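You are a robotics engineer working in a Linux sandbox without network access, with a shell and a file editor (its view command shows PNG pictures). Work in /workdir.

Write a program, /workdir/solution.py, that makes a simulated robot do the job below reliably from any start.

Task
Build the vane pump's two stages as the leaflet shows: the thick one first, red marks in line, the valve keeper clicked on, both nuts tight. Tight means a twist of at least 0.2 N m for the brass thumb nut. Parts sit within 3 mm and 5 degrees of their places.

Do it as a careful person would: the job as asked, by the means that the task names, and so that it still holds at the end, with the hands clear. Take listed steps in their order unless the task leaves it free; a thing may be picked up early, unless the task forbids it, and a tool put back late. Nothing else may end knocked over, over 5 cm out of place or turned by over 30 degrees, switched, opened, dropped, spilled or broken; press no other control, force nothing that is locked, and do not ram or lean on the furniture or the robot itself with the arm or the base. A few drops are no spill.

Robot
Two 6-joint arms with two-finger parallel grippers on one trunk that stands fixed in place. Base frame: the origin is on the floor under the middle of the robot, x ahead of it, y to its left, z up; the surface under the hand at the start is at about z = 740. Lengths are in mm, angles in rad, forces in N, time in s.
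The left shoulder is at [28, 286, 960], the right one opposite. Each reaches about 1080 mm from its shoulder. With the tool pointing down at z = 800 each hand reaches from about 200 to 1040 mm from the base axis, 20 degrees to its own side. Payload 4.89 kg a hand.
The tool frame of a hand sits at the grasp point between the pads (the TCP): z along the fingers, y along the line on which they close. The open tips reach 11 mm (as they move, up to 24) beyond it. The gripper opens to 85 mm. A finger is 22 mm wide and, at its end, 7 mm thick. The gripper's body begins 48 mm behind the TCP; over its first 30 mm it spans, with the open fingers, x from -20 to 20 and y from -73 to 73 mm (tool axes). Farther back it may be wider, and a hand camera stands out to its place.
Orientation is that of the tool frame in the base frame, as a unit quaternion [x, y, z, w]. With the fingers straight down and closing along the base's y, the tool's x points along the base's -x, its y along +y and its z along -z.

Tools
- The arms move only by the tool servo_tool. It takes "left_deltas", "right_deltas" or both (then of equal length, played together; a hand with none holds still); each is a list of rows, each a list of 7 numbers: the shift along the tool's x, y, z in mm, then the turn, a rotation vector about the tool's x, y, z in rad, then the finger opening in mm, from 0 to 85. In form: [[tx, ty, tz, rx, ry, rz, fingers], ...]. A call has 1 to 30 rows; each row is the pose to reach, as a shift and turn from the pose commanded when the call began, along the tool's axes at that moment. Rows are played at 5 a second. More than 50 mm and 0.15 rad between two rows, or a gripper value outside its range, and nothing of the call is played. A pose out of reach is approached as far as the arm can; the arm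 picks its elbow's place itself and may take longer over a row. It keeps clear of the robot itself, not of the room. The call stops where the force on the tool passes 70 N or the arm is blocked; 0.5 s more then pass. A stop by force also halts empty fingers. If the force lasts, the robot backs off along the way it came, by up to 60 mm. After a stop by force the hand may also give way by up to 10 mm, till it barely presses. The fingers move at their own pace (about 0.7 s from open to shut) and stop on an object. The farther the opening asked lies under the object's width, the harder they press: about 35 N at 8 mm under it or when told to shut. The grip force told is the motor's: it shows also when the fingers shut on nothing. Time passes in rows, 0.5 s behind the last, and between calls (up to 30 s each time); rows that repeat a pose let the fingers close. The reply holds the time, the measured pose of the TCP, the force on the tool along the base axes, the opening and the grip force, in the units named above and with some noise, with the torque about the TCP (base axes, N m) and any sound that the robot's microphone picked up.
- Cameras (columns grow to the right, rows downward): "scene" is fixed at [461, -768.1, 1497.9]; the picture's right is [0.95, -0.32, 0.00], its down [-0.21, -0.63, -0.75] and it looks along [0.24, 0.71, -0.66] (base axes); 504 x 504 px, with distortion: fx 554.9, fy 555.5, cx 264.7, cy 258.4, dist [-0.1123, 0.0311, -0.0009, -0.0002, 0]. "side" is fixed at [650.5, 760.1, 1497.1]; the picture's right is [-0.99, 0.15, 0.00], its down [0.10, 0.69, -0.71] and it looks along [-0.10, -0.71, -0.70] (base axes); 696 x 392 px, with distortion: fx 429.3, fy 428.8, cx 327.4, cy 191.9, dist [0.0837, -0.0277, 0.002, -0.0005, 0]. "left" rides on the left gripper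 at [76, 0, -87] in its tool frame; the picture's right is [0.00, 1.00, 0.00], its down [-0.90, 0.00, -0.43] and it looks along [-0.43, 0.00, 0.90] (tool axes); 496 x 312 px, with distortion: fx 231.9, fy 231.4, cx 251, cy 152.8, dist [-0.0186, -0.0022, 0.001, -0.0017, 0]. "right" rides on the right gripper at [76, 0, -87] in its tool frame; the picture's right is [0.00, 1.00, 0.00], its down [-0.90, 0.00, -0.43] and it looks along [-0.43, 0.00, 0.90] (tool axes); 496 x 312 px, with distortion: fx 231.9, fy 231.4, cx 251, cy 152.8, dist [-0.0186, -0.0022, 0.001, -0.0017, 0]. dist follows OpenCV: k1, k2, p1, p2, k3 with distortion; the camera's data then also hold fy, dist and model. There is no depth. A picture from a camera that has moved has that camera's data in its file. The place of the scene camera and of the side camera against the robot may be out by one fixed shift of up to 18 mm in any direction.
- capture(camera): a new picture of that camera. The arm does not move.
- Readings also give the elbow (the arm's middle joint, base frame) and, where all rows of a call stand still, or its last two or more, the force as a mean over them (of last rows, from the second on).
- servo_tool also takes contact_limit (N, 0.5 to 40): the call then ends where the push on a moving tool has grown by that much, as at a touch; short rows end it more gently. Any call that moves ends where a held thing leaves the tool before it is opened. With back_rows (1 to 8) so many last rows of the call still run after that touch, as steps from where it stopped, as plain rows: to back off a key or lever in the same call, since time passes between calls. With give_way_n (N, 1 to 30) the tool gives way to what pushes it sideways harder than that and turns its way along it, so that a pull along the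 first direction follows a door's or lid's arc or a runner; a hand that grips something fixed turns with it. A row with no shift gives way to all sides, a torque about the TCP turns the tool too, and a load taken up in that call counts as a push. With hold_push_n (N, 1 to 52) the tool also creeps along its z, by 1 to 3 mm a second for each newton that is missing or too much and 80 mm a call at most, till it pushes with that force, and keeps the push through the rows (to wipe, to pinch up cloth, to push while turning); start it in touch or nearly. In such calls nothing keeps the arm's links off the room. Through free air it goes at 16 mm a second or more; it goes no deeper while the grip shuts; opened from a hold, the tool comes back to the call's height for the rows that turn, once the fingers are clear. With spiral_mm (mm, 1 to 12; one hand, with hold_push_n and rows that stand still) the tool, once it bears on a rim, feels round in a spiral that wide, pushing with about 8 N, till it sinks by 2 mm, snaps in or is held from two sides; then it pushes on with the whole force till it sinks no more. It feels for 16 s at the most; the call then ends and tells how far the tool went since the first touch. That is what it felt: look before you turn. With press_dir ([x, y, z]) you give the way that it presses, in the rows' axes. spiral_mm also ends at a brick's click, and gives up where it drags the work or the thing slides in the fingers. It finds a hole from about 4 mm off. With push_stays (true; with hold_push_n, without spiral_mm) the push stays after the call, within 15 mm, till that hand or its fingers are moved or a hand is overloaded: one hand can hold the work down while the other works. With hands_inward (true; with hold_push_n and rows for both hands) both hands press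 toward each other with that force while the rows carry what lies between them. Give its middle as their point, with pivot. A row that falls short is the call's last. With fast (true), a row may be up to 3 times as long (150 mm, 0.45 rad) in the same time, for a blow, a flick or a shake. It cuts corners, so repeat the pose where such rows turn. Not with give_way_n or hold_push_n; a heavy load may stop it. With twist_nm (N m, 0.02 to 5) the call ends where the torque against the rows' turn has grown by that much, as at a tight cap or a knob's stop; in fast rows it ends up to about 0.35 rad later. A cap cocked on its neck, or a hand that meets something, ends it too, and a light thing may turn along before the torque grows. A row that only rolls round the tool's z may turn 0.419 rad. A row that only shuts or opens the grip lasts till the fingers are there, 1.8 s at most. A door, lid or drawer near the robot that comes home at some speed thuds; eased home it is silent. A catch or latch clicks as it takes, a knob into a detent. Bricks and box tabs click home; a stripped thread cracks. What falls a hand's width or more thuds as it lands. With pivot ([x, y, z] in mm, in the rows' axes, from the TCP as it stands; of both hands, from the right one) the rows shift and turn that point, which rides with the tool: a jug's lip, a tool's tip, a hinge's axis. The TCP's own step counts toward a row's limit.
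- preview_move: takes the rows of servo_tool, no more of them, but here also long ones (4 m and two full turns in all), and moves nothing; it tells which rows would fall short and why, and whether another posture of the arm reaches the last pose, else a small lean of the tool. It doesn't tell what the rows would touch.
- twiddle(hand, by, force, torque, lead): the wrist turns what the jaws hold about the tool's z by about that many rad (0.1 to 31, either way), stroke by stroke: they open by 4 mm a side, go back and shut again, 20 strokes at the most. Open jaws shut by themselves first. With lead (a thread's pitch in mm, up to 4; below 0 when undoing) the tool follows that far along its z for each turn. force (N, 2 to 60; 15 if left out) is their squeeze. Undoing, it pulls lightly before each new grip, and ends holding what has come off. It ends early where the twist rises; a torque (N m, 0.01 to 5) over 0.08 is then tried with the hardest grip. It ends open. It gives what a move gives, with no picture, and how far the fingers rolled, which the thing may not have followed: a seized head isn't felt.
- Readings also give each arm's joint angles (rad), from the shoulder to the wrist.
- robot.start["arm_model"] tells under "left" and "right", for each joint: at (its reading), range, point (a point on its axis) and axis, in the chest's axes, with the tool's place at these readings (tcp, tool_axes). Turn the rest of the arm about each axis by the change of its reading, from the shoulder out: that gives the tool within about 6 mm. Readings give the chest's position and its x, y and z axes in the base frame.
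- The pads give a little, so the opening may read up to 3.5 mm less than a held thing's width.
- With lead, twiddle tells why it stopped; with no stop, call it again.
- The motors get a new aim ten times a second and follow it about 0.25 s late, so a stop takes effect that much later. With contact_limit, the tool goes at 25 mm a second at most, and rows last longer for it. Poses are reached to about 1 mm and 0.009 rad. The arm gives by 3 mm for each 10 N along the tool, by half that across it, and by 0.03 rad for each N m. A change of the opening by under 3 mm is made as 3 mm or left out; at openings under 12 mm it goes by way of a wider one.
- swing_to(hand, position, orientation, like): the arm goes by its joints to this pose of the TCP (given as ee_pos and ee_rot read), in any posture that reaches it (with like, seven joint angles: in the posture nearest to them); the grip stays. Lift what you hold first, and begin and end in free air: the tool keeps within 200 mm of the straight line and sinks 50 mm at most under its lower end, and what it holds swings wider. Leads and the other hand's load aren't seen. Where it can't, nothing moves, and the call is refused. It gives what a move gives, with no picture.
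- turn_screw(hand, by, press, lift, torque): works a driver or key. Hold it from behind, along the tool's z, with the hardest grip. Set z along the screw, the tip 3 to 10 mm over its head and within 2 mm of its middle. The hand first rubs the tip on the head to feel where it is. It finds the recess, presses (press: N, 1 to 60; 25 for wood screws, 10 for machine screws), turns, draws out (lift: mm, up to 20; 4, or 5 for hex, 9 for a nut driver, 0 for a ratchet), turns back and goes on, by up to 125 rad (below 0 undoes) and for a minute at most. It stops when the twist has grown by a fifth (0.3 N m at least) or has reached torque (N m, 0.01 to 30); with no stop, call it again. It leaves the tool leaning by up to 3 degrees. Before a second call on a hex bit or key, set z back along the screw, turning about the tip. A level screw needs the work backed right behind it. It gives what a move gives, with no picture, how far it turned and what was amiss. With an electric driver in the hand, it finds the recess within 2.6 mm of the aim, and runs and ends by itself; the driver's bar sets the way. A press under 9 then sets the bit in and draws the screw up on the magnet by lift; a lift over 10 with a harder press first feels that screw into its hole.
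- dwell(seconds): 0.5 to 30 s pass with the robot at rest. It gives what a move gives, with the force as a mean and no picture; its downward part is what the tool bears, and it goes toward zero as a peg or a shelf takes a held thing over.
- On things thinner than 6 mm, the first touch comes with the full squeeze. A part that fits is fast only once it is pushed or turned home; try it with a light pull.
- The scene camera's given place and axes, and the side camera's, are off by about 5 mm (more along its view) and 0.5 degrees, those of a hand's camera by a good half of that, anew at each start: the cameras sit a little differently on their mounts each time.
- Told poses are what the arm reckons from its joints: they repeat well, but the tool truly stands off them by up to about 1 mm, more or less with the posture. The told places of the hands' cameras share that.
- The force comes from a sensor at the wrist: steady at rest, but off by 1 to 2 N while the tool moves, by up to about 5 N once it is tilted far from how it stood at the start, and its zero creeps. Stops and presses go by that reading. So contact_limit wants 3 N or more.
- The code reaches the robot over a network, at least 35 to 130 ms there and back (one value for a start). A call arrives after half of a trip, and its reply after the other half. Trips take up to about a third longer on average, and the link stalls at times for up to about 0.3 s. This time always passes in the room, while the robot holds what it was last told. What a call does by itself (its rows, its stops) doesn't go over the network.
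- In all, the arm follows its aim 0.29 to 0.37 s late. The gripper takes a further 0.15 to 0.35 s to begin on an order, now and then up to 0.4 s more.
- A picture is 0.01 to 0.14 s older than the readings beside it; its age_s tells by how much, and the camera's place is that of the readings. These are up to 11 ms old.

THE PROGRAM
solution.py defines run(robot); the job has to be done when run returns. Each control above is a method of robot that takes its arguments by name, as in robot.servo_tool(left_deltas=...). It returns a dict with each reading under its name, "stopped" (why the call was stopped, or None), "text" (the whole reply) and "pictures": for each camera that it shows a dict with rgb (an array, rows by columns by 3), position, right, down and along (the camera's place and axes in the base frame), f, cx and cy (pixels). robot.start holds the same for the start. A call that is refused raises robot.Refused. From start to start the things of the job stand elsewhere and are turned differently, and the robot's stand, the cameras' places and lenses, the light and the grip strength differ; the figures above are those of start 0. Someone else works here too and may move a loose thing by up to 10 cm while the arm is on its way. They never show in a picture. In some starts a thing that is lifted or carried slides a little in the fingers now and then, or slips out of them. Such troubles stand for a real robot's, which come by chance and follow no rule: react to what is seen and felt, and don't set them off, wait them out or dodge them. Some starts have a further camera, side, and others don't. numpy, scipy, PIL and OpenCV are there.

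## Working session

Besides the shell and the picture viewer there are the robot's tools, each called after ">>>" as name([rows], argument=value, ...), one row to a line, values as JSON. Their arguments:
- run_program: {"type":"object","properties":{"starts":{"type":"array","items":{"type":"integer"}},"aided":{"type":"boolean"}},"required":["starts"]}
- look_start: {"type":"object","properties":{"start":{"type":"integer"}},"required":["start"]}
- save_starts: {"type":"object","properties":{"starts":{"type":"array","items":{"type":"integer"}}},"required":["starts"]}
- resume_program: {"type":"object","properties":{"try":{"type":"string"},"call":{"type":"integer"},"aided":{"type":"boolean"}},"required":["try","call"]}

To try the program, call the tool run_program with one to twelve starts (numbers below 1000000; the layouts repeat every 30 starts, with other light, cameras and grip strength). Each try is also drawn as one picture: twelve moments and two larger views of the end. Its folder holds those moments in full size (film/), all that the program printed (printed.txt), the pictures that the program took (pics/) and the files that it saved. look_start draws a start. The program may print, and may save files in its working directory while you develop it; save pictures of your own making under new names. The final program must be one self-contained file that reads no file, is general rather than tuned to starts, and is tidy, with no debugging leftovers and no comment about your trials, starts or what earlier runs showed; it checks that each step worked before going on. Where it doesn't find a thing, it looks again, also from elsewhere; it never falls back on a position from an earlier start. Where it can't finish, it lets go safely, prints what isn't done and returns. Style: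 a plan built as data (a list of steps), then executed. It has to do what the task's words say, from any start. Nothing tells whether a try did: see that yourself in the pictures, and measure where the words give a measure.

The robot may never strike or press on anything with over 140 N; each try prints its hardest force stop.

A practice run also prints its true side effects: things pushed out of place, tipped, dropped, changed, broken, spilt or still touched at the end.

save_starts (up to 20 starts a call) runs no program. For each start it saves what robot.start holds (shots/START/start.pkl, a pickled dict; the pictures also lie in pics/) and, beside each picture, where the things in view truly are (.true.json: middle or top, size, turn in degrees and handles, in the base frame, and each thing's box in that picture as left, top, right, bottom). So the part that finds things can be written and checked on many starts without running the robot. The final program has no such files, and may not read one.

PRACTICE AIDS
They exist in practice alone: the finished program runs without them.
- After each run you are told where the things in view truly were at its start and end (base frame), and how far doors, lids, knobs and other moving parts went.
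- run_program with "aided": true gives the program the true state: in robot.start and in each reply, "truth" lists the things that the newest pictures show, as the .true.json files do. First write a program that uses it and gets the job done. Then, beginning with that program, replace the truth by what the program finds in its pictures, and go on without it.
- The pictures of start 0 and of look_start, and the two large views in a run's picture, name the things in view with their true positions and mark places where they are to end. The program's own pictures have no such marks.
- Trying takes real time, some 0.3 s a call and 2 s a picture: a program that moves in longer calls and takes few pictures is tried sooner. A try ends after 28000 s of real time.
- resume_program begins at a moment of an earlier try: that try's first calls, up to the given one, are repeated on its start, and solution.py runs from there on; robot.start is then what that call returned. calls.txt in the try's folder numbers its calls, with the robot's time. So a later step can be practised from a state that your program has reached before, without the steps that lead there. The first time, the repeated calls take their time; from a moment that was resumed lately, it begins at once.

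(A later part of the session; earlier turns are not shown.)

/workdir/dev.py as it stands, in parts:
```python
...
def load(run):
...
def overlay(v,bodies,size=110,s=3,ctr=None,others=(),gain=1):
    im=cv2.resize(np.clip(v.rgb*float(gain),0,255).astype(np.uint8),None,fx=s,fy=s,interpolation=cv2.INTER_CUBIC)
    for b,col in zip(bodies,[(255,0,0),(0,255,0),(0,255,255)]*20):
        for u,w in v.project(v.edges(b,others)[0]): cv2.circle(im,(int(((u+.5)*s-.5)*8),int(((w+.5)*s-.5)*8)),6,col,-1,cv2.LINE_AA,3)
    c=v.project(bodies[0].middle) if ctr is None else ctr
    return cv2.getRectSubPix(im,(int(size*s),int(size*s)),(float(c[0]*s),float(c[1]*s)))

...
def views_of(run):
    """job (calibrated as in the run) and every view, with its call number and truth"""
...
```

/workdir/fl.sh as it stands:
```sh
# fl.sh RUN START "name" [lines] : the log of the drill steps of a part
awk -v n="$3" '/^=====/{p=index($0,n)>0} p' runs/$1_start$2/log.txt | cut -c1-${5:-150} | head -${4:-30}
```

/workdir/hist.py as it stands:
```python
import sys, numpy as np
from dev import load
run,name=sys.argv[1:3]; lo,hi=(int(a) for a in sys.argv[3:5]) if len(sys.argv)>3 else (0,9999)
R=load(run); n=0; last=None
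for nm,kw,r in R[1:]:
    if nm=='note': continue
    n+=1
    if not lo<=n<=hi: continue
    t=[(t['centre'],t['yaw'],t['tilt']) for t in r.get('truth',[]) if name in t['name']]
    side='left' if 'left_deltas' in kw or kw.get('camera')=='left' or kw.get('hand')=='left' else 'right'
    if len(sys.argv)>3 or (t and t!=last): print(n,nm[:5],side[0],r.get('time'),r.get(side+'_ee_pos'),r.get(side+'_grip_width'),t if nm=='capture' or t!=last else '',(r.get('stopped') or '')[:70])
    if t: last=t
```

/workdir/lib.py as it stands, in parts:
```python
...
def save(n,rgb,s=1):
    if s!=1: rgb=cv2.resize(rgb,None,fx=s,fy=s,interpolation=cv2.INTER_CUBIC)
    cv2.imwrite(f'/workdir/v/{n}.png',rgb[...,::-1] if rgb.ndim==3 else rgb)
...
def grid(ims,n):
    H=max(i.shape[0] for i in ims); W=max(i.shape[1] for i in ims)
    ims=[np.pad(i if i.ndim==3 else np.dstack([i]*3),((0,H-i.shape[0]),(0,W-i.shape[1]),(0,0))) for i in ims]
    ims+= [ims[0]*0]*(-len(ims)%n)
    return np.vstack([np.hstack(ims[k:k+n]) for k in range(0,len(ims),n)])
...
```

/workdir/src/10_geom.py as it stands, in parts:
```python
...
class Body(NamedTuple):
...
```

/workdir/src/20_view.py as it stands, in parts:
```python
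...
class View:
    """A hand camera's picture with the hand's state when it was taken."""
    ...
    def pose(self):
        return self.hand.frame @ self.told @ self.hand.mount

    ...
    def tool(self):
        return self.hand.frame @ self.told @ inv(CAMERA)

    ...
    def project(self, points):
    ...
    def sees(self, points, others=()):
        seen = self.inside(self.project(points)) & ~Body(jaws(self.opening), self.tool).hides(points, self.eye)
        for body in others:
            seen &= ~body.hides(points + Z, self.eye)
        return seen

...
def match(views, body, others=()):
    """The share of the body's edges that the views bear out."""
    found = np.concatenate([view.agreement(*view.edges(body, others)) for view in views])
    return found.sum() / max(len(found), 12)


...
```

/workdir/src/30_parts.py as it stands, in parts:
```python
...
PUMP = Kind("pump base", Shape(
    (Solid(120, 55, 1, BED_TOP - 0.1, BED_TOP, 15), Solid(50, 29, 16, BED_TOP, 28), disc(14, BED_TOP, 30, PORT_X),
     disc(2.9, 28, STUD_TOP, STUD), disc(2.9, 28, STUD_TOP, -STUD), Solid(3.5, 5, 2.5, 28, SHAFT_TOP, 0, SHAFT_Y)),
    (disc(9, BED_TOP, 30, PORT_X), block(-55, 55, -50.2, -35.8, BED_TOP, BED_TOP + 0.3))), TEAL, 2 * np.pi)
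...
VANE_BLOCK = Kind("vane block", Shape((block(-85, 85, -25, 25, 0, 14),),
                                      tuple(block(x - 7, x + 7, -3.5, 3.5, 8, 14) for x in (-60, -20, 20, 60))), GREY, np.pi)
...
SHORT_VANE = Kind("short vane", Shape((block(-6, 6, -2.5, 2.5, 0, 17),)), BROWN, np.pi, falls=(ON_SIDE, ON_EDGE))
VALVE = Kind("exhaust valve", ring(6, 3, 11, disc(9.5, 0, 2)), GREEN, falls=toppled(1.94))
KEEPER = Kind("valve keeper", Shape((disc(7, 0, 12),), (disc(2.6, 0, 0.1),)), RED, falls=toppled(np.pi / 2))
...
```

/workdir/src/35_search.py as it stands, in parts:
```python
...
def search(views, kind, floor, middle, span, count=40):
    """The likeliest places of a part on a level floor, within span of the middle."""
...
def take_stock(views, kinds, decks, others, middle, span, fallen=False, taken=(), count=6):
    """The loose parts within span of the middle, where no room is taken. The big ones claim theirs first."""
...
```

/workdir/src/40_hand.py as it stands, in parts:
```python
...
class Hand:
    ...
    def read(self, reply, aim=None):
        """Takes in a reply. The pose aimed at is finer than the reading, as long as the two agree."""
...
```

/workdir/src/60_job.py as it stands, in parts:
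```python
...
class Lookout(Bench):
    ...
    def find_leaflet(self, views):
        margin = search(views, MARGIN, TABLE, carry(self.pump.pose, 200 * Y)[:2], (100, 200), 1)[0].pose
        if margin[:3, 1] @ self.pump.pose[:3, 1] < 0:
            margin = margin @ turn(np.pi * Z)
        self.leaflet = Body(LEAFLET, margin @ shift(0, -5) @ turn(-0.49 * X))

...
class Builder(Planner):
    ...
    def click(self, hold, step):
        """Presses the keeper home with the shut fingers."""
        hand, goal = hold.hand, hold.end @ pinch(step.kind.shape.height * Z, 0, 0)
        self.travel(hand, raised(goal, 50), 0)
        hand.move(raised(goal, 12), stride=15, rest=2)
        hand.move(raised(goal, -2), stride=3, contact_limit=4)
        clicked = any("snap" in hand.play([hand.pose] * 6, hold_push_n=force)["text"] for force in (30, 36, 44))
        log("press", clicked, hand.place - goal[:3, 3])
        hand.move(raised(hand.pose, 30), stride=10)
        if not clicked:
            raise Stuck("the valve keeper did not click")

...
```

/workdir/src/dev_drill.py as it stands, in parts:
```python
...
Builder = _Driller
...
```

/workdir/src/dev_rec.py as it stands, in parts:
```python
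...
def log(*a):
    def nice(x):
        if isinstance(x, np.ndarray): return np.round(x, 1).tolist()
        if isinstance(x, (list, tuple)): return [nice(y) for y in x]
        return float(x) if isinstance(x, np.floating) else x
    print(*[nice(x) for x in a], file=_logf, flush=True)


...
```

```bash
cd /workdir; cat > film.py <<'E'
# film.py RUN lo hi [size] [scale] [cols]: the captures between two calls, around the noted part
import sys, numpy as np, solution as S, cv2, pickle, os
from dev import *
run=sys.argv[1]; lo,hi=int(sys.argv[2]),int(sys.argv[3]); size=int(sys.argv[4]) if len(sys.argv)>4 else 130; sc=float(sys.argv[5]) if len(sys.argv)>5 else 2; cols=int(sys.argv[6]) if len(sys.argv)>6 else 5
job,V=views_of(run); ims=[]; note=None
for v in V:
    note=v.note or note
    if lo<=v.n<=hi and note and (len(sys.argv)<8 or note['label'] in sys.argv[7].split(',')):
        k=[k for k in S.KINDS if k.name==note['name']][0]
        b=[S.Body(k.shape,note['pose'] if 'pose' in note else v.tool@note['H'])] if 'pose' in note or 'H' in note else []
        im=overlay(v,b if os.environ.get('O') else [],size,sc,ctr=v.project(b[0].middle) if b else np.array([248,156]),gain=np.clip(120/np.median(v.rgb),1,2.5))
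        cv2.putText(im,f"{v.n} {note['label']}",(2,12),0,.45,(255,255,0),1); ims.append(im)
save('film',grid(ims[:20],cols))
E
python hist.py 020_start15 "short vane" 205 240 | cut -c1-170; O=1 python film.py 020_start15 215 260 110 3 4 hover,around
```

```text
205 captu r None None None [([609.0, -90.0, 749.0], 153.0, 0), ([459.0, 13.0, 742.0], 169.0, 90)] 
206 servo r 367.3 [605.1, 109.4, 934.7] 85.2  
207 captu r None None None [([609.0, -90.0, 749.0], 153.0, 0), ([459.0, 13.0, 742.0], 169.0, 90)] 
208 servo r 369.6 [495.9, 108.8, 934.9] 85.2  
209 captu r None None None [([609.0, -90.0, 749.0], 153.0, 0), ([459.0, 13.0, 742.0], 169.0, 90)] 
210 servo r 371.8 [385.1, 109.5, 934.2] 85.2  
211 captu r None None None [([609.0, -90.0, 749.0], 153.0, 0), ([459.0, 13.0, 742.0], 169.0, 90)] 
212 servo r 381.2 [458.0, -52.3, 832.7] 85.2  
213 captu r None None None [([609.0, -90.0, 749.0], 153.0, 0), ([459.0, 13.0, 742.0], 169.0, 90)] 
214 servo r 384.3 [514.0, 13.3, 833.0] 85.2  
215 captu r None None None [([609.0, -90.0, 749.0], 153.0, 0), ([459.0, 13.0, 742.0], 169.0, 90)] 
216 servo r 387.9 [505.3, -32.0, 832.8] 85.2  
217 captu r None None None [([609.0, -90.0, 749.0], 153.0, 0), ([459.0, 13.0, 742.0], 169.0, 90)] 
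218 servo r 396.9 [475.8, 9.9, 856.9] 29.6  
219 servo r 398.5 [475.3, 9.7, 799.4] 29.6  
220 captu r None None None [([609.0, -90.0, 749.0], 153.0, 0), ([459.0, 13.0, 742.0], 169.0, 90)] 
221 servo r 399.6 [474.7, 10.4, 775.7] 29.6  
222 servo r 401.1 [474.7, 10.5, 769.0] 29.6  
223 captu r None None None [([609.0, -90.0, 749.0], 153.0, 0), ([459.0, 13.0, 742.0], 169.0, 90)] 
224 servo r 403.2 [474.7, 10.6, 767.8] 7.2  
225 servo r 404.9 [474.7, 10.6, 767.9] 29.2  
226 servo r 406.1 [474.5, 10.0, 781.7] 29.2  
227 servo r 407.3 [474.1, 9.7, 856.8] 29.2  
228 servo r 414.0 [463.2, 63.7, 854.2] 85.2  
229 servo r 416.6 [460.1, 79.0, 833.4] 85.2  
230 captu r None None None [([609.0, -90.0, 749.0], 153.0, 0), ([459.0, 13.0, 742.0], 169.0, 90)] 
231 servo r 418.9 [458.6, -52.0, 831.9] 85.2  
232 captu r None None None [([609.0, -90.0, 749.0], 153.0, 0), ([459.0, 13.0, 742.0], 169.0, 90)] 
233 servo r 421.9 [514.9, 14.6, 832.9] 85.2  
234 captu r None None None [([609.0, -90.0, 749.0], 153.0, 0), ([459.0, 13.0, 742.0], 169.0, 90)] 
235 servo r 427.6 [474.5, 9.2, 800.8] 28.4  
236 captu r None None None [([609.0, -90.0, 749.0], 153.0, 0), ([459.0, 13.0, 742.0], 169.0, 90)] 
237 servo r 428.7 [474.0, 9.9, 776.3] 28.4  
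238 servo r 430.2 [474.1, 9.8, 768.5] 28.4  
239 captu r None None None [([609.0, -90.0, 749.0], 153.0, 0), ([459.0, 13.0, 742.0], 169.0, 90)] 
240 servo r 432.1 [474.0, 9.7, 768.0] 7.2 [([609.0, -90.0, 749.0], 153.0, 0), ([460.0, 15.0, 742.0], 168.0, 90)] 
```

View /workdir/v/film.png

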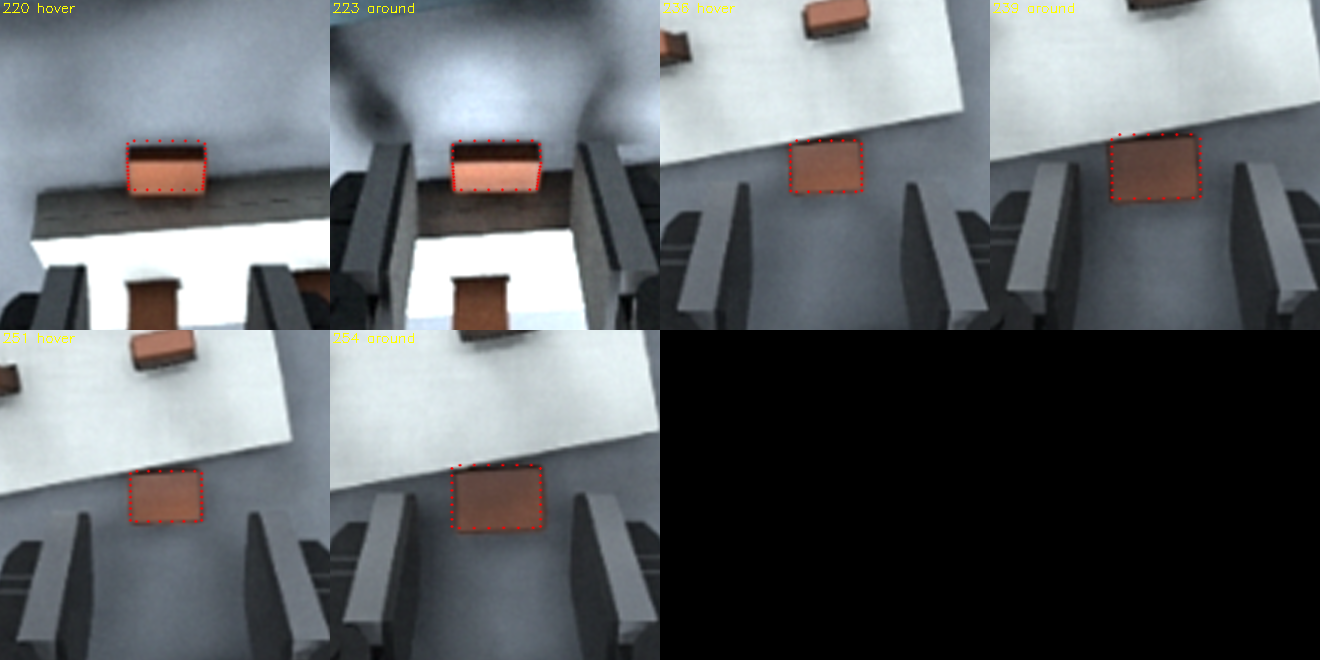

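```bash
cd /workdir; sh fl.sh 020 15 "spacer sleeve" 48 130 | tail -22; echo; sh fl.sh 020 21 "spacer sleeve" 42 130 | tail -24;  echo; sh fl.sh 020 17 "short vane" 60 130 | grep -v "^hover" | tail -14
```

```text
placed 2 [0.9, -0.6, -1.5] -0.0 TRUE [-220.9, 25.5, -101.0] yaw -73 tilt 90
seek [[[571.6, 61.1, 757.0], 0.51, 90], [[313.8, 334.4, 753.0], 0.3, 0]] ['TRUE', [[[349.0, 182.0, 746.0], 90], [[580.0, -239.0, 7
inspect spacer sleeve 0.49 87 [570.9, 59.9, 762.3] TRUE [-221.9, 122.1, -16.3] yaw -72 tilt 90
hold right 124.2 ['to', [399.9, -178.9, 740.3], 1.0] width 13.9 tool [-0.0, 19.8, 25.9] [0.0, -0.9, -0.43]
hover 0.33 [0.0, -0.4, 0.0]
inspect spacer sleeve 0.44 86 [569.3, 60.1, 764.0] TRUE [-220.3, 121.9, -18.0] yaw -72 tilt 90
hold right 117.0 ['to', [669.9, -28.6, 740.5], 1.0] width 13.9 tool [0.0, 18.9, 29.1] [-0.0, -0.83, -0.55]
hover 0.31 [-0.5, -3.2, 0.0]
inspect spacer sleeve 0.46 85 [570.2, 59.6, 763.3] TRUE [-221.2, 122.4, -17.3] yaw -71 tilt 90
hold right 148.4 ['to', [399.9, -178.2, 740.7], 1.0] width 13.9 tool [0.1, 18.7, 27.1] [-0.0, -0.88, -0.47]
hover 0.44 [0.7, -1.6, 0.0]
descent stopped [0.3, -0.1, 3.4] [2.0, 2.4, 6.0]
inspect spacer sleeve 0.49 84 [570.7, 59.3, 762.8] TRUE [-221.7, 122.7, -16.8] yaw -71 tilt 90
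hold right 182.0 ['to', [399.9, -178.0, 740.8], 1.0] width 13.9 tool [0.0, 18.4, 27.6] [-0.0, -0.87, -0.49]
hover 0.0 [0.0, 0.0, 0.0]
inspect spacer sleeve 0.45 87 [570.7, 59.9, 762.9] TRUE [-221.7, 122.1, -16.9] yaw -71 tilt 90
hold right 190.3 ['to', [399.9, -178.8, 740.4], 1.0] width 13.9 tool [0.0, 19.6, 26.1] [-0.0, -0.9, -0.44]
hover 0.38 [0.2, -0.9, 0.0]
grip 26.4 34.8 [-2.1, 2.8, 4.3]
inspect spacer sleeve 0.45 89 [570.6, 60.5, 762.8] TRUE [-221.6, 121.5, -16.8] yaw -73 tilt 90
hold right 196.6 ['to', [399.9, -179.3, 740.1], 1.0] width 13.9 tool [-0.0, 20.7, 25.1] [0.0, -0.92, -0.4]
hover 0.32 [0.5, -0.8, 0.0]

hold right 149.9 ['to', [569.6, 32.3, 747.0], 0.0] width 26.0 tool [0.1, 21.4, 13.0] [-0.0, -1.0, -0.0]
hover 0.45 [0.5, 2.3, 0.0]
descent stopped [-0.2, -0.8, 2.8] [-1.3, -0.4, 4.9]
inspect spacer sleeve 0.52 74 [611.9, -57.3, 746.5] TRUE [79.1, 125.3, -0.5] yaw -104 tilt 90
hold right 145.9 ['to', [563.4, 30.1, 746.7], 0.3] width 13.9 tool [-0.1, 19.3, 18.1] [0.0, -0.77, -0.63]
hover 0.61 [0.3, 0.9, 0.0]
descent stopped [0.0, 0.0, 9.8] [-0.5, -0.9, 2.6]
inspect spacer sleeve 0.51 76 [612.6, -56.6, 744.2] TRUE [78.4, 124.6, 1.8] yaw -102 tilt 90
hold right 87.6 ['to', [557.0, 19.3, 746.8], 0.2] width 13.9 tool [0.0, 21.3, 18.2] [-0.0, -0.97, -0.24]
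hover 0.34 [0.2, 0.9, 0.0]
inspect spacer sleeve 0.52 74 [612.0, -55.6, 746.1] TRUE [79.0, 123.6, -0.1] yaw -104 tilt 90
hold right 147.4 ['to', [557.1, 19.3, 746.7], 0.3] width 13.9 tool [-0.1, 18.3, 28.8] [0.01, -0.96, -0.28]
hover 0.58 [0.0, -0.6, 0.0]
descent stopped [0.5, -0.8, 5.4] [-0.2, 0.0, 1.6]
inspect spacer sleeve 0.48 75 [611.9, -55.1, 746.3] TRUE [79.1, 123.1, -0.3] yaw -103 tilt 90
hold right 154.0 ['to', [557.1, 19.3, 746.7], 0.3] width 13.9 tool [-0.1, 23.8, 9.0] [0.0, -0.96, -0.27]
hover 0.34 [0.1, -0.3, 0.0]
descent stopped [0.1, -0.6, 5.4] [0.4, -0.4, 1.1]
inspect spacer sleeve 0.51 73 [612.9, -53.8, 743.4] TRUE [78.1, 121.8, 2.6] yaw -104 tilt 90
hold right 96.0 ['to', [582.1, 19.3, 746.7], 0.3] width 13.9 tool [-0.1, 21.0, 19.4] [0.01, -0.96, -0.29]
hover 0.13 [-1.6, -2.0, 0.0]
inspect spacer sleeve 0.5 73 [613.3, -52.7, 741.7] TRUE [77.7, 120.7, 4.3] yaw -104 tilt 90
hold right 105.1 ['to', [557.2, 19.3, 746.7], 0.3] width 13.9 tool [-0.2, 24.0, 9.6] [0.01, -0.96, -0.29]
hover 0.33 [0.9, 0.4, 0.0]

inspect short vane 0.48 90 [616.5, 29.3, 742.6] TRUE [-2.5, 1.7, -0.6] yaw -179 tilt 90
hold left 246.2 ['to', [604.2, 114.3, 742.5], 0.0] width 12.0 tool [0.0, 23.1, 15.7] [-0.0, -1.0, -0.0]
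descent stopped [0.4, -0.3, 15.8] [-1.7, -0.4, 3.1]
inspect short vane 0.43 90 [616.8, 29.4, 742.4] TRUE [-2.8, 1.6, -0.4] yaw -178 tilt 90
hold right 236.5 ['to', [560.0, -61.4, 742.5], 0.0] width 12.0 tool [-0.0, 23.1, 15.7] [0.0, -1.0, -0.0]
descent stopped [2.0, 1.3, 16.1] [-1.3, 0.0, 2.4]
inspect short vane 0.47 90 [616.6, 29.7, 742.6] TRUE [-2.6, 1.3, -0.6] yaw -178 tilt 90
hold left 259.9 ['to', [604.2, 114.3, 742.5], 0.0] width 12.0 tool [-0.0, 23.1, 15.7] [0.0, -1.0, -0.0]
descent stopped [1.1, 0.2, 15.5] [-1.3, -1.0, 2.0]
inspect short vane 0.46 90 [616.7, 29.4, 742.6] TRUE [-2.7, 1.6, -0.6] yaw -180 tilt 90
hold right 269.1 ['to', [560.0, -61.4, 742.5], 0.0] width 12.0 tool [0.0, 23.1, 15.7] [-0.0, -1.0, -0.0]
descent stopped [1.5, 0.8, 15.9] [0.4, -0.8, 2.5]
inspect short vane 0.47 90 [616.7, 29.6, 742.5] TRUE [-2.7, 1.4, -0.5] yaw 180 tilt 90
hold left 288.0 ['to', [611.5, 118.6, 757.0], -1.0] width 12.0 tool [0.0, 25.3, -5.6] [-0.0, -0.87, 0.5]
```

```bash
cd /workdir; sh fl.sh 020 18 "thumb nut" 60 170 | grep -v "^hover\|^grip\|^gauge" | tail -22; echo;  sh fl.sh 020 20 "thumb nut" 60 170 | grep -v "^hover\|^grip\|^gauge" | tail -16; for s in 15 20 21; do echo; sh fl.sh 020 $s "strainer" 60 170 | grep -v "^hover\|^grip\|^gauge" | tail -7; done
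```

```text
===== thumb nut call 692
inspect thumb nut 0.69 0 [764.4, -428.8, 748.5] 
hold right -0.4 seat width 25.5 tool [-0.0, 0.0, 29.4] [0.0, 0.0, -1.0]
DROP row 1 of 19 tilt -0.0
SLIPPED [743.1, -334.1, 817.5]
seek [] ['TRUE', []]
inspect thumb nut 0.68 0 [710.1, -322.3, 748.3] 
hold right -0.4 seat width 25.5 tool [-0.0, 0.0, 29.4] [0.0, 0.0, -1.0]
down [0.6, 0.0, 0.1] [-0.2, 0.5, 1.3] stopped in row 7 (right hand): the force on the tool changed by as much as was asked; the commanded pose now lies on the row's line,
DRILL OK thumb nut
===== thumb nut call 744
seek [] ['TRUE', []]
seek [[[749.5, -455.8, 748.0], 0.26, 0]] ['TRUE', []]
inspect thumb nut 0.17 0 [749.2, -454.3, 748.2] 
DRILL FAILED thumb nut no thumb nut was found ['TRUE', []]

inspect thumb nut 0.33 0 [596.1, -130.8, 748.0] 
seek [] ['TRUE', []]
seek [] ['TRUE', []]
seek [[[816.5, -252.5, 752.7], 0.39, 90], [[596.3, -130.4, 747.9], 0.38, 0]] ['TRUE', []]
inspect inlet strainer 0.68 0 [812.8, -253.0, 755.2] TRUE [-0.8, 0.0, -0.2] yaw -176 tilt 0
seek [] ['TRUE', []]
inspect thumb nut 0.35 0 [596.1, -130.9, 748.0] 
hold right 2.3 seat width 25.5 tool [-0.0, 0.0, 29.4] [0.0, 0.0, -1.0]
inspect thumb nut 0.29 0 [600.5, -133.5, 748.0] 
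seek [] ['TRUE', []]
seek [[[815.8, -252.2, 752.7], 0.37, 90], [[596.7, -133.0, 752.8], 0.3, 90]] ['TRUE', []]
inspect inlet strainer 0.66 0 [812.8, -253.3, 755.3] TRUE [-0.8, 0.3, -0.3] yaw -176 tilt 0
seek [[[597.0, -133.4, 752.8], 0.29, 90]] ['TRUE', []]
inspect thumb nut 0.29 0 [600.5, -133.7, 748.1] 
inspect thumb nut 0.31 90 [596.8, -133.2, 752.7] 
DRILL FAILED thumb nut no thumb nut was found ['TRUE', []]

hold right 2.9 seat width 22 tool [-0.0, 0.0, 47.6] [0.0, 0.0, -1.0]
DROP row 6 of 25 tilt -0.44
SLIPPED [436.0, -46.2, 835.8]
seek [] ['TRUE', [[[502.0, -6.0, 750.0], 82]]]
seek [] ['TRUE', [[[502.0, -6.0, 750.0], 82]]]
seek [] ['TRUE', [[[502.0, -6.0, 750.0], 82]]]
DRILL FAILED inlet strainer no inlet strainer was found ['TRUE', [[[502.0, -6.0, 750.0], 82]]]

hold right 2.8 seat width 22 tool [-0.0, 0.0, 47.6] [0.0, 0.0, -1.0]
  ! 1882 stopped in row 5 (right hand): the held thing left the tool; the commanded pose is now the measured one []
SLIPPED [811.9, -252.5, 812.4]
seek [] ['TRUE', [[[826.0, -288.0, 750.0], 82]]]
seek [] ['TRUE', [[[826.0, -288.0, 750.0], 82]]]
seek [] ['TRUE', [[[826.0, -288.0, 750.0], 82]]]
DRILL FAILED inlet strainer no inlet strainer was found ['TRUE', [[[826.0, -288.0, 750.0], 82]]]

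hold right 2.5 seat width 22 tool [-0.0, 0.0, 47.6] [0.0, 0.0, -1.0]
DROP row 1 of 21 tilt -0.0
SLIPPED [853.8, -314.9, 835.3]
seek [] ['TRUE', [[[892.0, -364.0, 750.0], 82]]]
seek [] ['TRUE', [[[892.0, -364.0, 750.0], 82]]]
seek [] ['TRUE', [[[892.0, -364.0, 750.0], 82]]]
DRILL FAILED inlet strainer no inlet strainer was found ['TRUE', [[[892.0, -364.0, 750.0], 82]]]
```

View /workdir/runs/020_start20/film.png

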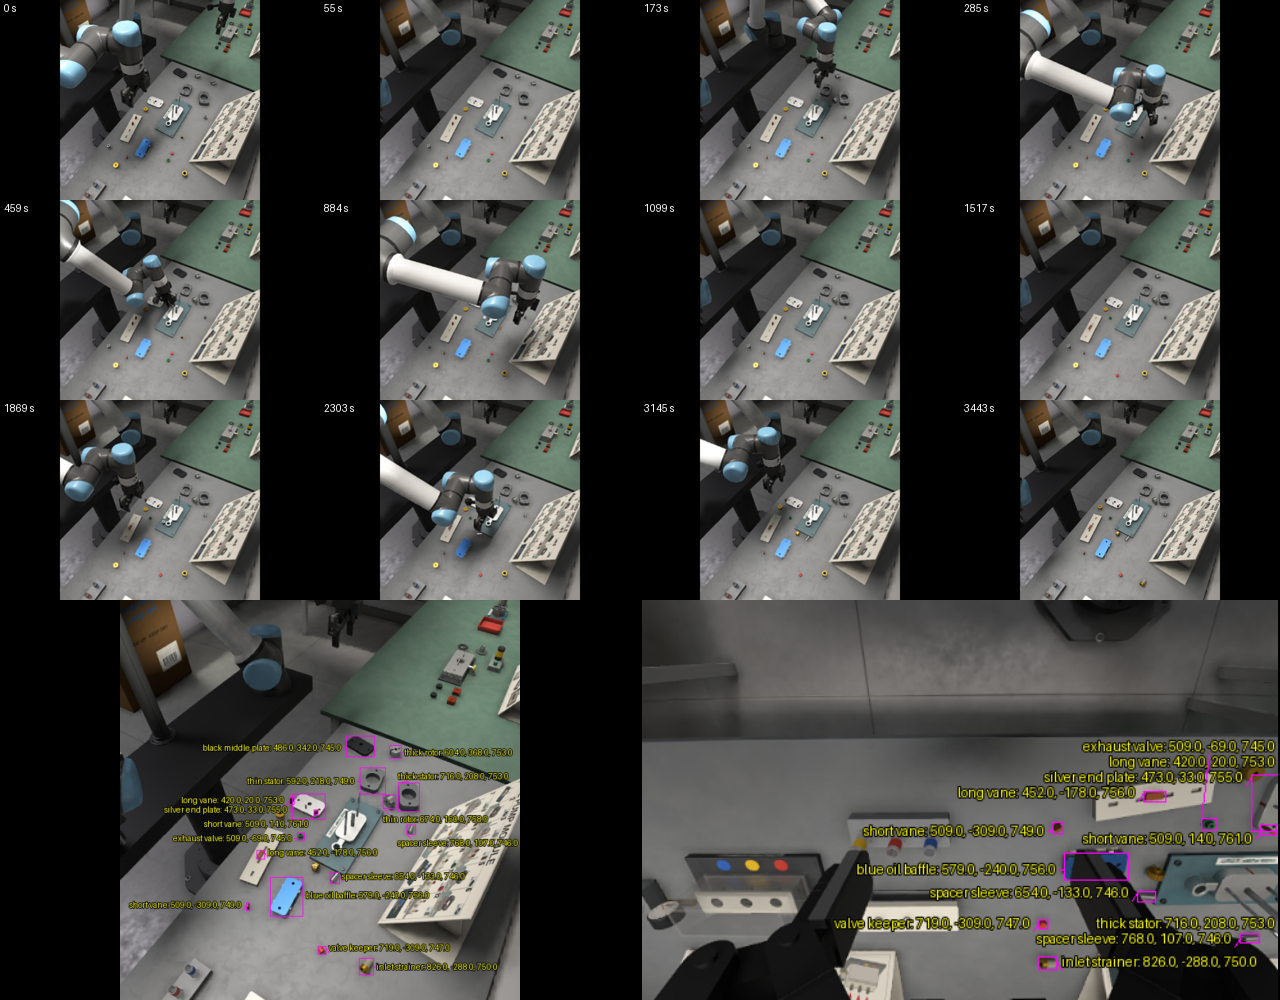

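```bash
cd /workdir; cat > t21.py <<'E'
import sys, numpy as np, solution as S, cv2
from dev import *
ims=[]
def near(V,p,lo,hi,k):
    c=[v for v in V if lo<=v.n<=hi and v.sees(np.array([p],float))[0]]
    c=sorted(c,key=lambda v:np.linalg.norm(v.eye-p))[:k]
    for v in c:
        im=overlay(v,[],50,5,ctr=v.project(np.array(p,float)),gain=np.clip(120/np.median(v.rgb),1,2.5)); cv2.putText(im,f"{v.n} {np.linalg.norm(v.eye-p):.0f}",(2,12),0,.45,(255,255,0),1); ims.append(im)
job,V=views_of('020_start20'); near(V,[826,-288,750],1885,3000,5); near(V,[597,-133,752],1600,1880,5)
job,V=views_of('020_start15'); near(V,[502,-6,750],1000,3000,5); near(V,[571,60,762],660,800,5)
save('t21',grid(ims,5))
E
python t21.py
```

```text
(no output)
```

View /workdir/v/t21.png

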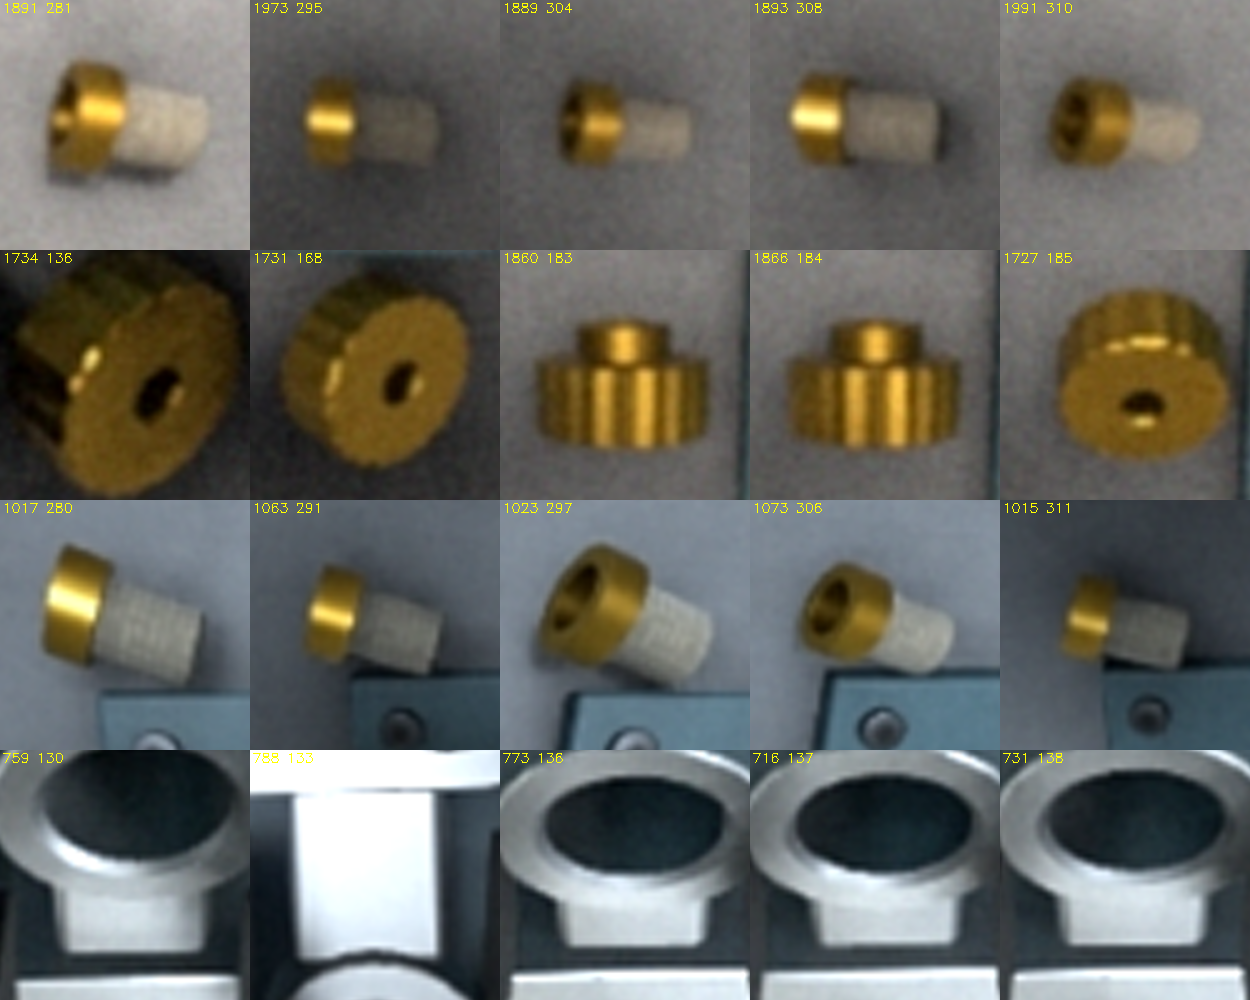

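```bash
cd /workdir; cat > rt.py <<'E'
# righting moves of a run: what was tried and what came of it
import sys,re,glob
for f in sorted(glob.glob(f'runs/{sys.argv[1]}_start*/log.txt')):
    L=open(f).read().split('\n'); last=None; out=[]
    for i,l in enumerate(L):
        if l.startswith('inspect'): last=l
        if l.startswith('hold') and "'to'" in l:
            res=[]
            for m in L[i+1:]:
                if m.startswith('grip'): res.append('grip '+m.split()[1])
                elif m.startswith('descent'): res.append('desc '+m.split(']')[0].split()[-1])
                elif m.startswith('down'): res.append('down '+m.split(']')[0].split()[-1])
                elif m.startswith('SLIP'): res.append('SLIP')
                elif m.startswith('inspect'): res.append('-> '+' '.join(re.search(r'(\d\.\d+) (\d+) \[',m).groups())+(' T'+m.split()[-1] if 'TRUE' in m else '')); break
                elif m.startswith(('=====','DRILL')): break
            name=re.match(r'inspect (.*?) (\d\.\d+) (\d+) ',last).groups()
            err=re.search(r'TRUE \[(.*?)\]',last); err=max(abs(float(x)) for x in err.group(1).split(',')) if err else 0
            if err>8: continue
            w=l.split()
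            out.append(f"{name[0][-8:]:8} {name[1]} t{name[2]}/{last.split()[-1] if 'TRUE' in last else '?'} c{w[2]} up{re.search(r'\], (\S+)\] width',l).group(1)} w{re.search(r'width (\S+)',l).group(1)} {' '.join(res)}")
    seen={}
    for o in out:
        k=o[:8]; seen[k]=seen.get(k,0)+1
        if seen[k]<=int(sys.argv[2]): print(f.split('/')[1][-2:],o)
E
python rt.py 020 4
```

```text
15 ort vane 0.57 t90/90 c6.6 up-1.0 w5.0 grip 5.2 down -0.1 -> 0.62 0 T0
15 ort vane 0.52 t90/90 c39.9 up0.0 w17.0 grip 7.2 -> 0.44 90 T90
15 ort vane 0.44 t90/90 c42.4 up0.0 w17.0 grip 7.2 -> 0.46 91 T90
15 ort vane 0.46 t91/90 c62.5 up-0.0 w17.0 grip 8.0 -> 0.45 90 T90
15 st valve 0.5 t111/111 c38.8 up-0.4 w18.9 grip 17.6 down -0.1 -> 0.56 111 T111
15 st valve 0.56 t111/111 c1.5 up0.9 w18.9 grip 17.6 down -1.6 -> 0.63 0 T0
17 ort vane 0.47 t90/90 c1.5 up-1.0 w5.0 grip 4.8 down -1.1 -> 0.63 0 T180
17 ort vane 0.49 t90/90 c228.4 up0.0 w12.0 desc 15.7 -> 0.47 90 T90
17 ort vane 0.47 t90/90 c238.1 up0.0 w12.0 desc 15.9 -> 0.48 90 T90
17 ort vane 0.48 t90/90 c246.2 up0.0 w12.0 desc 15.8 -> 0.43 90 T90
17 e keeper 0.71 t180/180 c38.3 up-0.0 w13.9 grip 13.6 down 1.1 -> 0.6 18 T90
18 ort vane 0.63 t0/0 c63.5 up1.0 w5.0 desc 4.0 -> 0.6 0 T0
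18 ort vane 0.47 t90/90 c0.1 up1.0 w5.0 grip 5.3 SLIP -> 0.48 90 T90
18 ort vane 0.48 t90/90 c0.1 up1.0 w5.0 grip 4.8 down -0.3 -> 0.57 0
18 ort vane 0.44 t90/90 c36.5 up0.0 w17.0 grip 8.3 -> 0.51 91 T90
20 ort vane 0.47 t90/90 c38.7 up0.0 w17.0 grip 17.6 down 11.4 -> 0.59 88 T90
20 ort vane 0.59 t88/90 c0.2 up1.0 w12.0 grip 2.6 -> 0.54 88 T90
20 ort vane 0.54 t88/90 c0.1 up1.0 w12.0 grip 2.6 -> 0.6 94 T90
20 ort vane 0.6 t94/90 c0.4 up1.0 w12.0 grip 12.5 down 11.0 -> 0.33 0 T180
20 st valve 0.52 t111/111 c34.8 up-0.4 w18.9 grip 17.6 down -0.3 -> 0.47 111 T111
20 st valve 0.47 t111/111 c1.4 up0.9 w18.9 grip 17.6 down -1.1 -> 0.56 0 T0
21 ort vane 0.47 t90/90 c-0.2 up-1.0 w5.0 grip 5.3 down -0.7 -> 0.62 0 T0
21 ort vane 0.58 t90/90 c3.1 up-1.0 w12.0 grip 2.4 -> 0.57 90 T90
21 ort vane 0.57 t90/90 c3.2 up-1.0 w12.0 grip 3.1 -> 0.58 90 T90
21 ort vane 0.58 t90/90 c4.4 up1.0 w12.0 grip 3.1 -> 0.59 90 T90
21 st valve 0.36 t111/111 c3.2 up0.9 w18.9 -> 0.37 111 T111
21 st valve 0.37 t111/111 c23.2 up0.9 w18.9 -> 0.35 111 T111
21 st valve 0.35 t111/111 c36.1 up-0.4 w18.9 grip 17.5 down -0.2 -> 0.44 111 T111
21 st valve 0.44 t111/111 c-0.4 up0.9 w18.9 grip 17.5 down -2.0 -> 0.65 0 T0
22 ort vane 0.65 t71/90 c108.5 up0.3 w12.0 grip 12.5 down -2.0 -> 0.57 90 T90
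22 ort vane 0.57 t90/90 c-0.3 up-1.0 w12.0 grip 2.3 -> 0.58 90 T90
22 ort vane 0.58 t90/90 c-0.3 up-1.0 w12.0 grip 2.3 -> 0.55 90 T90
22 ort vane 0.55 t90/90 c-0.3 up-1.0 w12.0 grip 0.0 -> 0.56 90 T90
22 st valve 0.71 t180/180 c35.2 up-0.0 w18.9 grip 17.5 down -1.4 -> 0.46 111 T111
22 st valve 0.46 t111/111 c0.8 up0.9 w18.9 grip 17.5 down -0.7 -> 0.66 0 T0
22 e keeper 0.74 t180/180 c36.9 up-0.0 w14.0 grip 13.3 down -0.6 -> 0.6 0 T90
```

```bash
cd /workdir; cat > mkset.py <<'E'
# collects the inspect / seek views of runs with their truth into sets/RUN.pkl
import sys, glob, os, pickle, numpy as np, solution as S
from dev import *
os.makedirs('sets',exist_ok=True)
for d in sorted(glob.glob(f'runs/{sys.argv[1]}_start*')):
    run=d.split('/')[1]
    job,V=views_of(run); cases=[]; cur=None
    for v in V:
        if v.note:
            cur=dict(v.note,views=[],run=run,n=v.n) if v.note['label'] in('inspect','seek','everywhere','placed') else None
            if cur: cases.append(cur)
        if cur: cur['views'].append(v)
    first=[v for v in V if v.n<min(c['n'] for c in cases)]
    keep=[]; seen={}
    for c in cases:
        c['views']=c['views'][:{'inspect':3,'seek':6,'placed':2}.get(c['label'],99)]
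        c['truth']=c['views'][-1].truth
        key=(c['label'],c['name'],tuple(np.round((c['pose'][:3,3] if 'pose' in c else c.get('place',np.zeros(3)))/12)))
        seen[key]=seen.get(key,0)+1
        if seen[key]<=2: keep.append(c)
    job.find_leaflet(first[5:])
    hold=[p.body.pose for p in S.take_stock(first,[S.VANE_BLOCK],[],job.fixtures,job.pump.pose[:2,3]+(10,-50),(320,540))[:1]]
    def pack(v): return dict(side=v.hand.side,rgb=cv2.imencode('.png',v.rgb)[1],told=v.told,opening=v.opening,focal=v.focal,centre=v.centre,dist=v.dist,n=v.n,truth=v.truth)
    for c in keep: c['views']=[pack(v) for v in c['views']]
    pickle.dump(dict(cases=keep,first=[pack(v) for v in first],pump=job.pump.pose,leaflet=job.leaflet.pose,block=hold,hands={h.side:(h.mount,h.frame) for h in job.hands}),open(f'sets/{run}.pkl','wb'))
    print(run,len(keep))
E
cat >> dev.py <<'E'

class _H: pass
def load_set(run):
    import solution as S
    D=pickle.load(open(f'/workdir/sets/{run}.pkl','rb')); H={}
    for s,(m,f) in D['hands'].items(): H[s]=_H(); H[s].mount,H[s].frame,H[s].side=m,f,s
    def un(p):
        v=S.View.__new__(S.View); v.__dict__.update(p); v.hand=H[p['side']]; v.rgb=cv2.imdecode(p['rgb'],1); return v
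    for c in D['cases']: c['views']=[un(p) for p in c['views']]; c['kind']=[k for k in S.KINDS if k.name==c['name']][0]
    D['first']=[un(p) for p in D['first']]
    job=S.Builder.__new__(S.Builder); job.pump=S.Body(S.PUMP.shape,D['pump']); job.leaflet=S.Body(S.LEAFLET,D['leaflet'])
    job.holders=[S.Body(S.VANE_BLOCK.shape,p) for p in D['block']]; job.fitted=[]; job.stock=[]; job.blanks=[]; job.misses=[]
    D['job']=job
    return D
def all_sets(pat):
    for f in sorted(glob.glob(f'/workdir/sets/{pat}*.pkl')): yield load_set(f.split('/')[-1][:-4])
def true_near(c,p,r=12):
    T=[t for t in c['truth'] if np.linalg.norm(np.array(t['centre'])-p)<r]
    return min(T,key=lambda t:np.linalg.norm(np.array(t['centre'])-p)) if T else None
E
python mkset.py 020; cat > t22.py <<'E'
import sys, numpy as np, solution as S, cv2
from dev import *
ims=[]; got={}
for D in all_sets('020'):
    for c in D['cases']:
        if c['label']!='inspect' or c['name'] not in('valve keeper','exhaust valve'): continue
        t=true_near(c,S.Body(c['kind'].shape,c['pose']).middle)
        if not t: continue
        key=(c['name'],t['tilt']); got[key]=got.get(key,0)+1
        if got[key]>(2 if t['tilt'] in(90,111) else 1): continue
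        for v in c['views']:
            im=overlay(v,[],44,4.5,ctr=v.project(np.array(t['centre'])),gain=np.clip(120/np.median(v.rgb),1,2.5)); cv2.putText(im,f"{c['run'][-2:]} {v.n} t{t['tilt']}",(2,12),0,.45,(255,255,0),1); ims.append(im)
print(got); save('t21',grid(ims,6))
E
python t22.py
```

```text
020_start15 44
020_start17 42
020_start18 42
020_start20 94
020_start21 44
020_start22 49
{('exhaust valve', 0): 11, ('exhaust valve', 111): 8, ('valve keeper', 0): 7, ('valve keeper', 180): 3, ('valve keeper', 90): 3, ('exhaust valve', 180): 1}
```

View /workdir/v/t21.png

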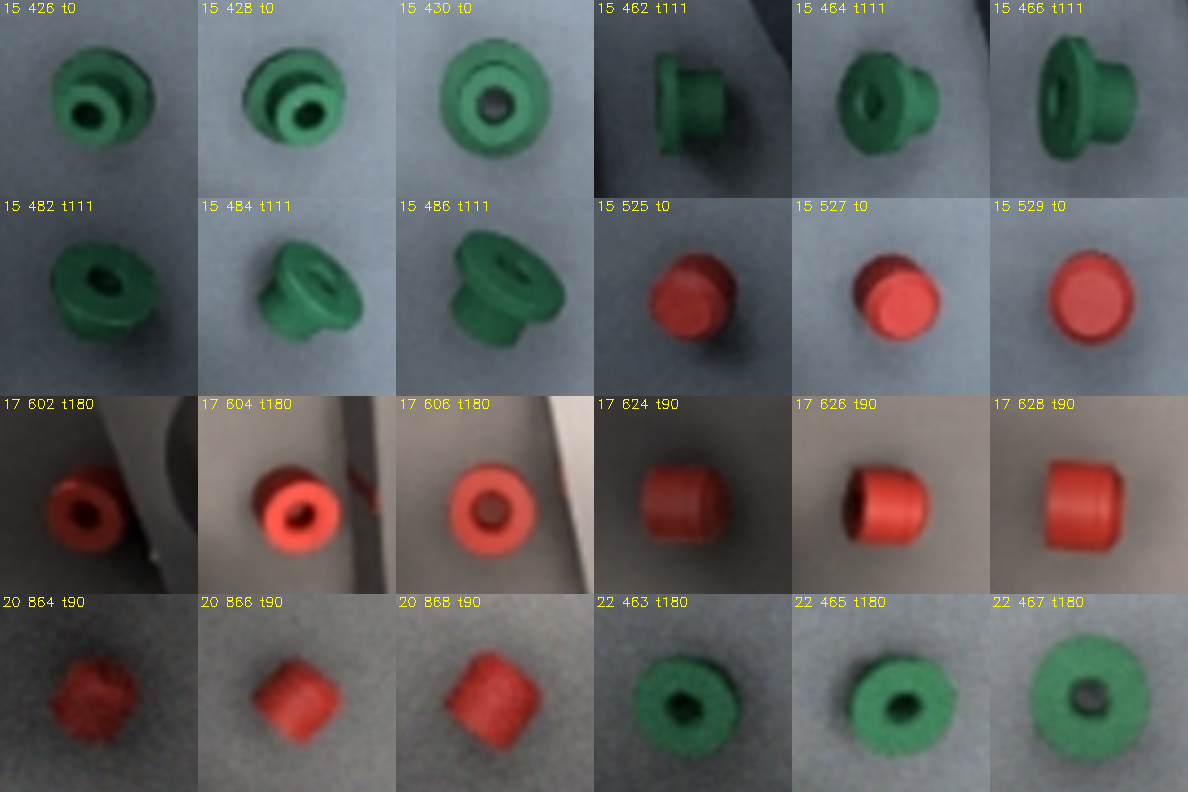

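```bash
cd /workdir; sh fl.sh 020 20 "thin rotor" 200 150 | grep -v "^hover\|^gauge" | head -16; echo ...; sh fl.sh 020 20 "short vane" 200 200 | grep -v "^hover\|^gauge" | head -16; python hist.py 020_start20 "long vane" | cut -c1-150 | head -6;  python hist.py 020_start20 "end plate" | cut -c1-150 | head -4
```

```text
===== thin rotor call 54
inspect thin rotor 0.68 0 [720.5, 365.2, 748.6] TRUE [-0.5, -0.2, 0.4] yaw 0 tilt 0
hold left -0.4 seat width 35.5 tool [-0.0, 0.0, 32.5] [0.0, 0.0, -1.0]
grip 35.2 30.7 [0.2, 0.2, 1.2]
  ! 70 None ['heard: thud']
DROP row 20 of 24 tilt 0.23
SLIPPED [625.2, 19.8, 922.8]
placed 2 [-0.1, 0.3, -2.3] 0.12 TRUE [50.3, 139.8, -54.8] yaw -114 tilt 90
seek [[[441.2, -176.6, 772.3], 0.37, 90], [[570.1, -5.5, 768.1], 0.37, 90]] ['TRUE', [[[674.0, 160.0, 758.0], 90]]]
inspect thin rotor 0.33 86 [443.8, -193.8, 758.1] TRUE [230.2, 353.8, -0.1] yaw 57 tilt 90
seek [[[652.2, 41.1, 767.9], 0.57, 90]] ['TRUE', [[[674.0, 160.0, 758.0], 90]]]
inspect thin rotor 0.38 83 [659.0, 19.4, 763.1] TRUE [15.0, 140.6, -5.1] yaw 114 tilt 90
hold right 17.6 ['to', [481.1, 49.7, 742.1], 1.0] width 35.7 tool [-15.8, 1.7, 22.4] [0.8, -0.09, -0.6]
inspect thin rotor 0.33 78 [661.3, 19.8, 768.3] TRUE [12.7, 140.2, -10.3] yaw 152 tilt 90
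hold right 4.1 ['to', [481.8, 49.3, 743.6], 1.0] width 35.8 tool [-14.4, 0.2, 25.0] [0.75, -0.01, -0.66]
inspect thin rotor 0.51 86 [658.8, 8.5, 761.9] TRUE [15.2, 151.5, -3.9] yaw -147 tilt 90
...
===== short vane call 362
inspect short vane 0.61 0 [718.0, -88.8, 748.7] TRUE [-1.0, -0.2, 0.3] yaw 178 tilt 0
hold right 2.5 seat width 5 tool [2.3, -0.0, 33.9] [0.03, 0.0, -1.0]
grip 4.8 33.5 [0.2, -0.4, -0.4]
DROP row 3 of 17 tilt 0.37
SLIPPED [697.2, -69.2, 902.0]
seek [] ['TRUE', [[[683.0, -41.0, 742.0], 90], [[535.0, -320.0, 749.0], 0]]]
inspect short vane 0.61 0 [535.8, -319.5, 748.7] TRUE [-0.8, -0.5, 0.3] yaw -179 tilt 0
hold right 2.4 seat width 5 tool [2.3, -0.0, 33.9] [0.03, 0.0, -1.0]
grip 4.8 33.3 [0.6, -0.5, -0.5]
down [-0.1, -0.3, -0.4] [0.3, -0.7, -0.1] stopped in row 7 (right hand): the force on the tool changed by as much as was asked; the commanded pose now lies on the row's line, as far along as the tool 
DRILL OK short vane
===== short vane call 413
seek [[[682.9, -40.7, 742.5], 0.43, 90]] ['TRUE', [[[683.0, -41.0, 742.0], 90], [[509.0, -309.0, 749.0], 0]]]
inspect short vane 0.47 90 [683.8, -40.6, 742.6] TRUE [-0.8, -0.4, -0.6] yaw -178 tilt 90
hold right 38.7 ['to', [510.2, 28.7, 742.5], 0.0] width 17.0 tool [6.0, 23.0, 8.5] [0.0, -1.0, 0.0]
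1 servo l 4.9 [349.6, 449.9, 1049.8] 85.1 [([446.0, -116.0, 761.0], -80.0, 0), ([453.0, -155.0, 761.0], -80.0, 0)] 
652 servo r 1243.8 [456.1, -159.5, 788.8] 5.1 [([446.0, -116.0, 761.0], -80.0, 0), ([453.0, -156.0, 762.0], -79.0, 4)] 
653 servo r 1245.5 [455.6, -159.5, 814.7] 5.1 [([446.0, -116.0, 761.0], -80.0, 0), ([453.0, -156.0, 788.0], -79.0, 4)] 
654 captu r None None None [([446.0, -116.0, 761.0], -80.0, 0), ([453.0, -156.0, 787.0], -79.0, 4)] 
655 servo r 1246.6 [455.6, -159.5, 821.7] 4.8 [([446.0, -116.0, 761.0], -80.0, 0), ([453.0, -156.0, 795.0], -79.0, 4)] 
656 servo r 1247.9 [470.2, -142.6, 822.2] 16.0 [([446.0, -116.0, 761.0], -80.0, 0), ([453.0, -178.0, 756.0], 6.0, 90)] 
1 servo l 4.9 [349.6, 449.9, 1049.8] 85.1 [([475.0, 39.0, 755.0], 4.0, 0)] 
524 servo r 1031.0 [490.3, 31.5, 774.7] 12.5 [([475.0, 38.0, 755.0], 4.0, 0)] stopped in row 3 (right hand): the force on the tool changed by as muc
525 servo r 1032.7 [490.3, 31.5, 774.7] 25.0 [([472.0, 33.0, 755.0], 1.0, 0)] 
688 servo r 1298.3 [420.1, 22.5, 786.6] 4.8 [([473.0, 33.0, 755.0], 1.0, 0)] 
```

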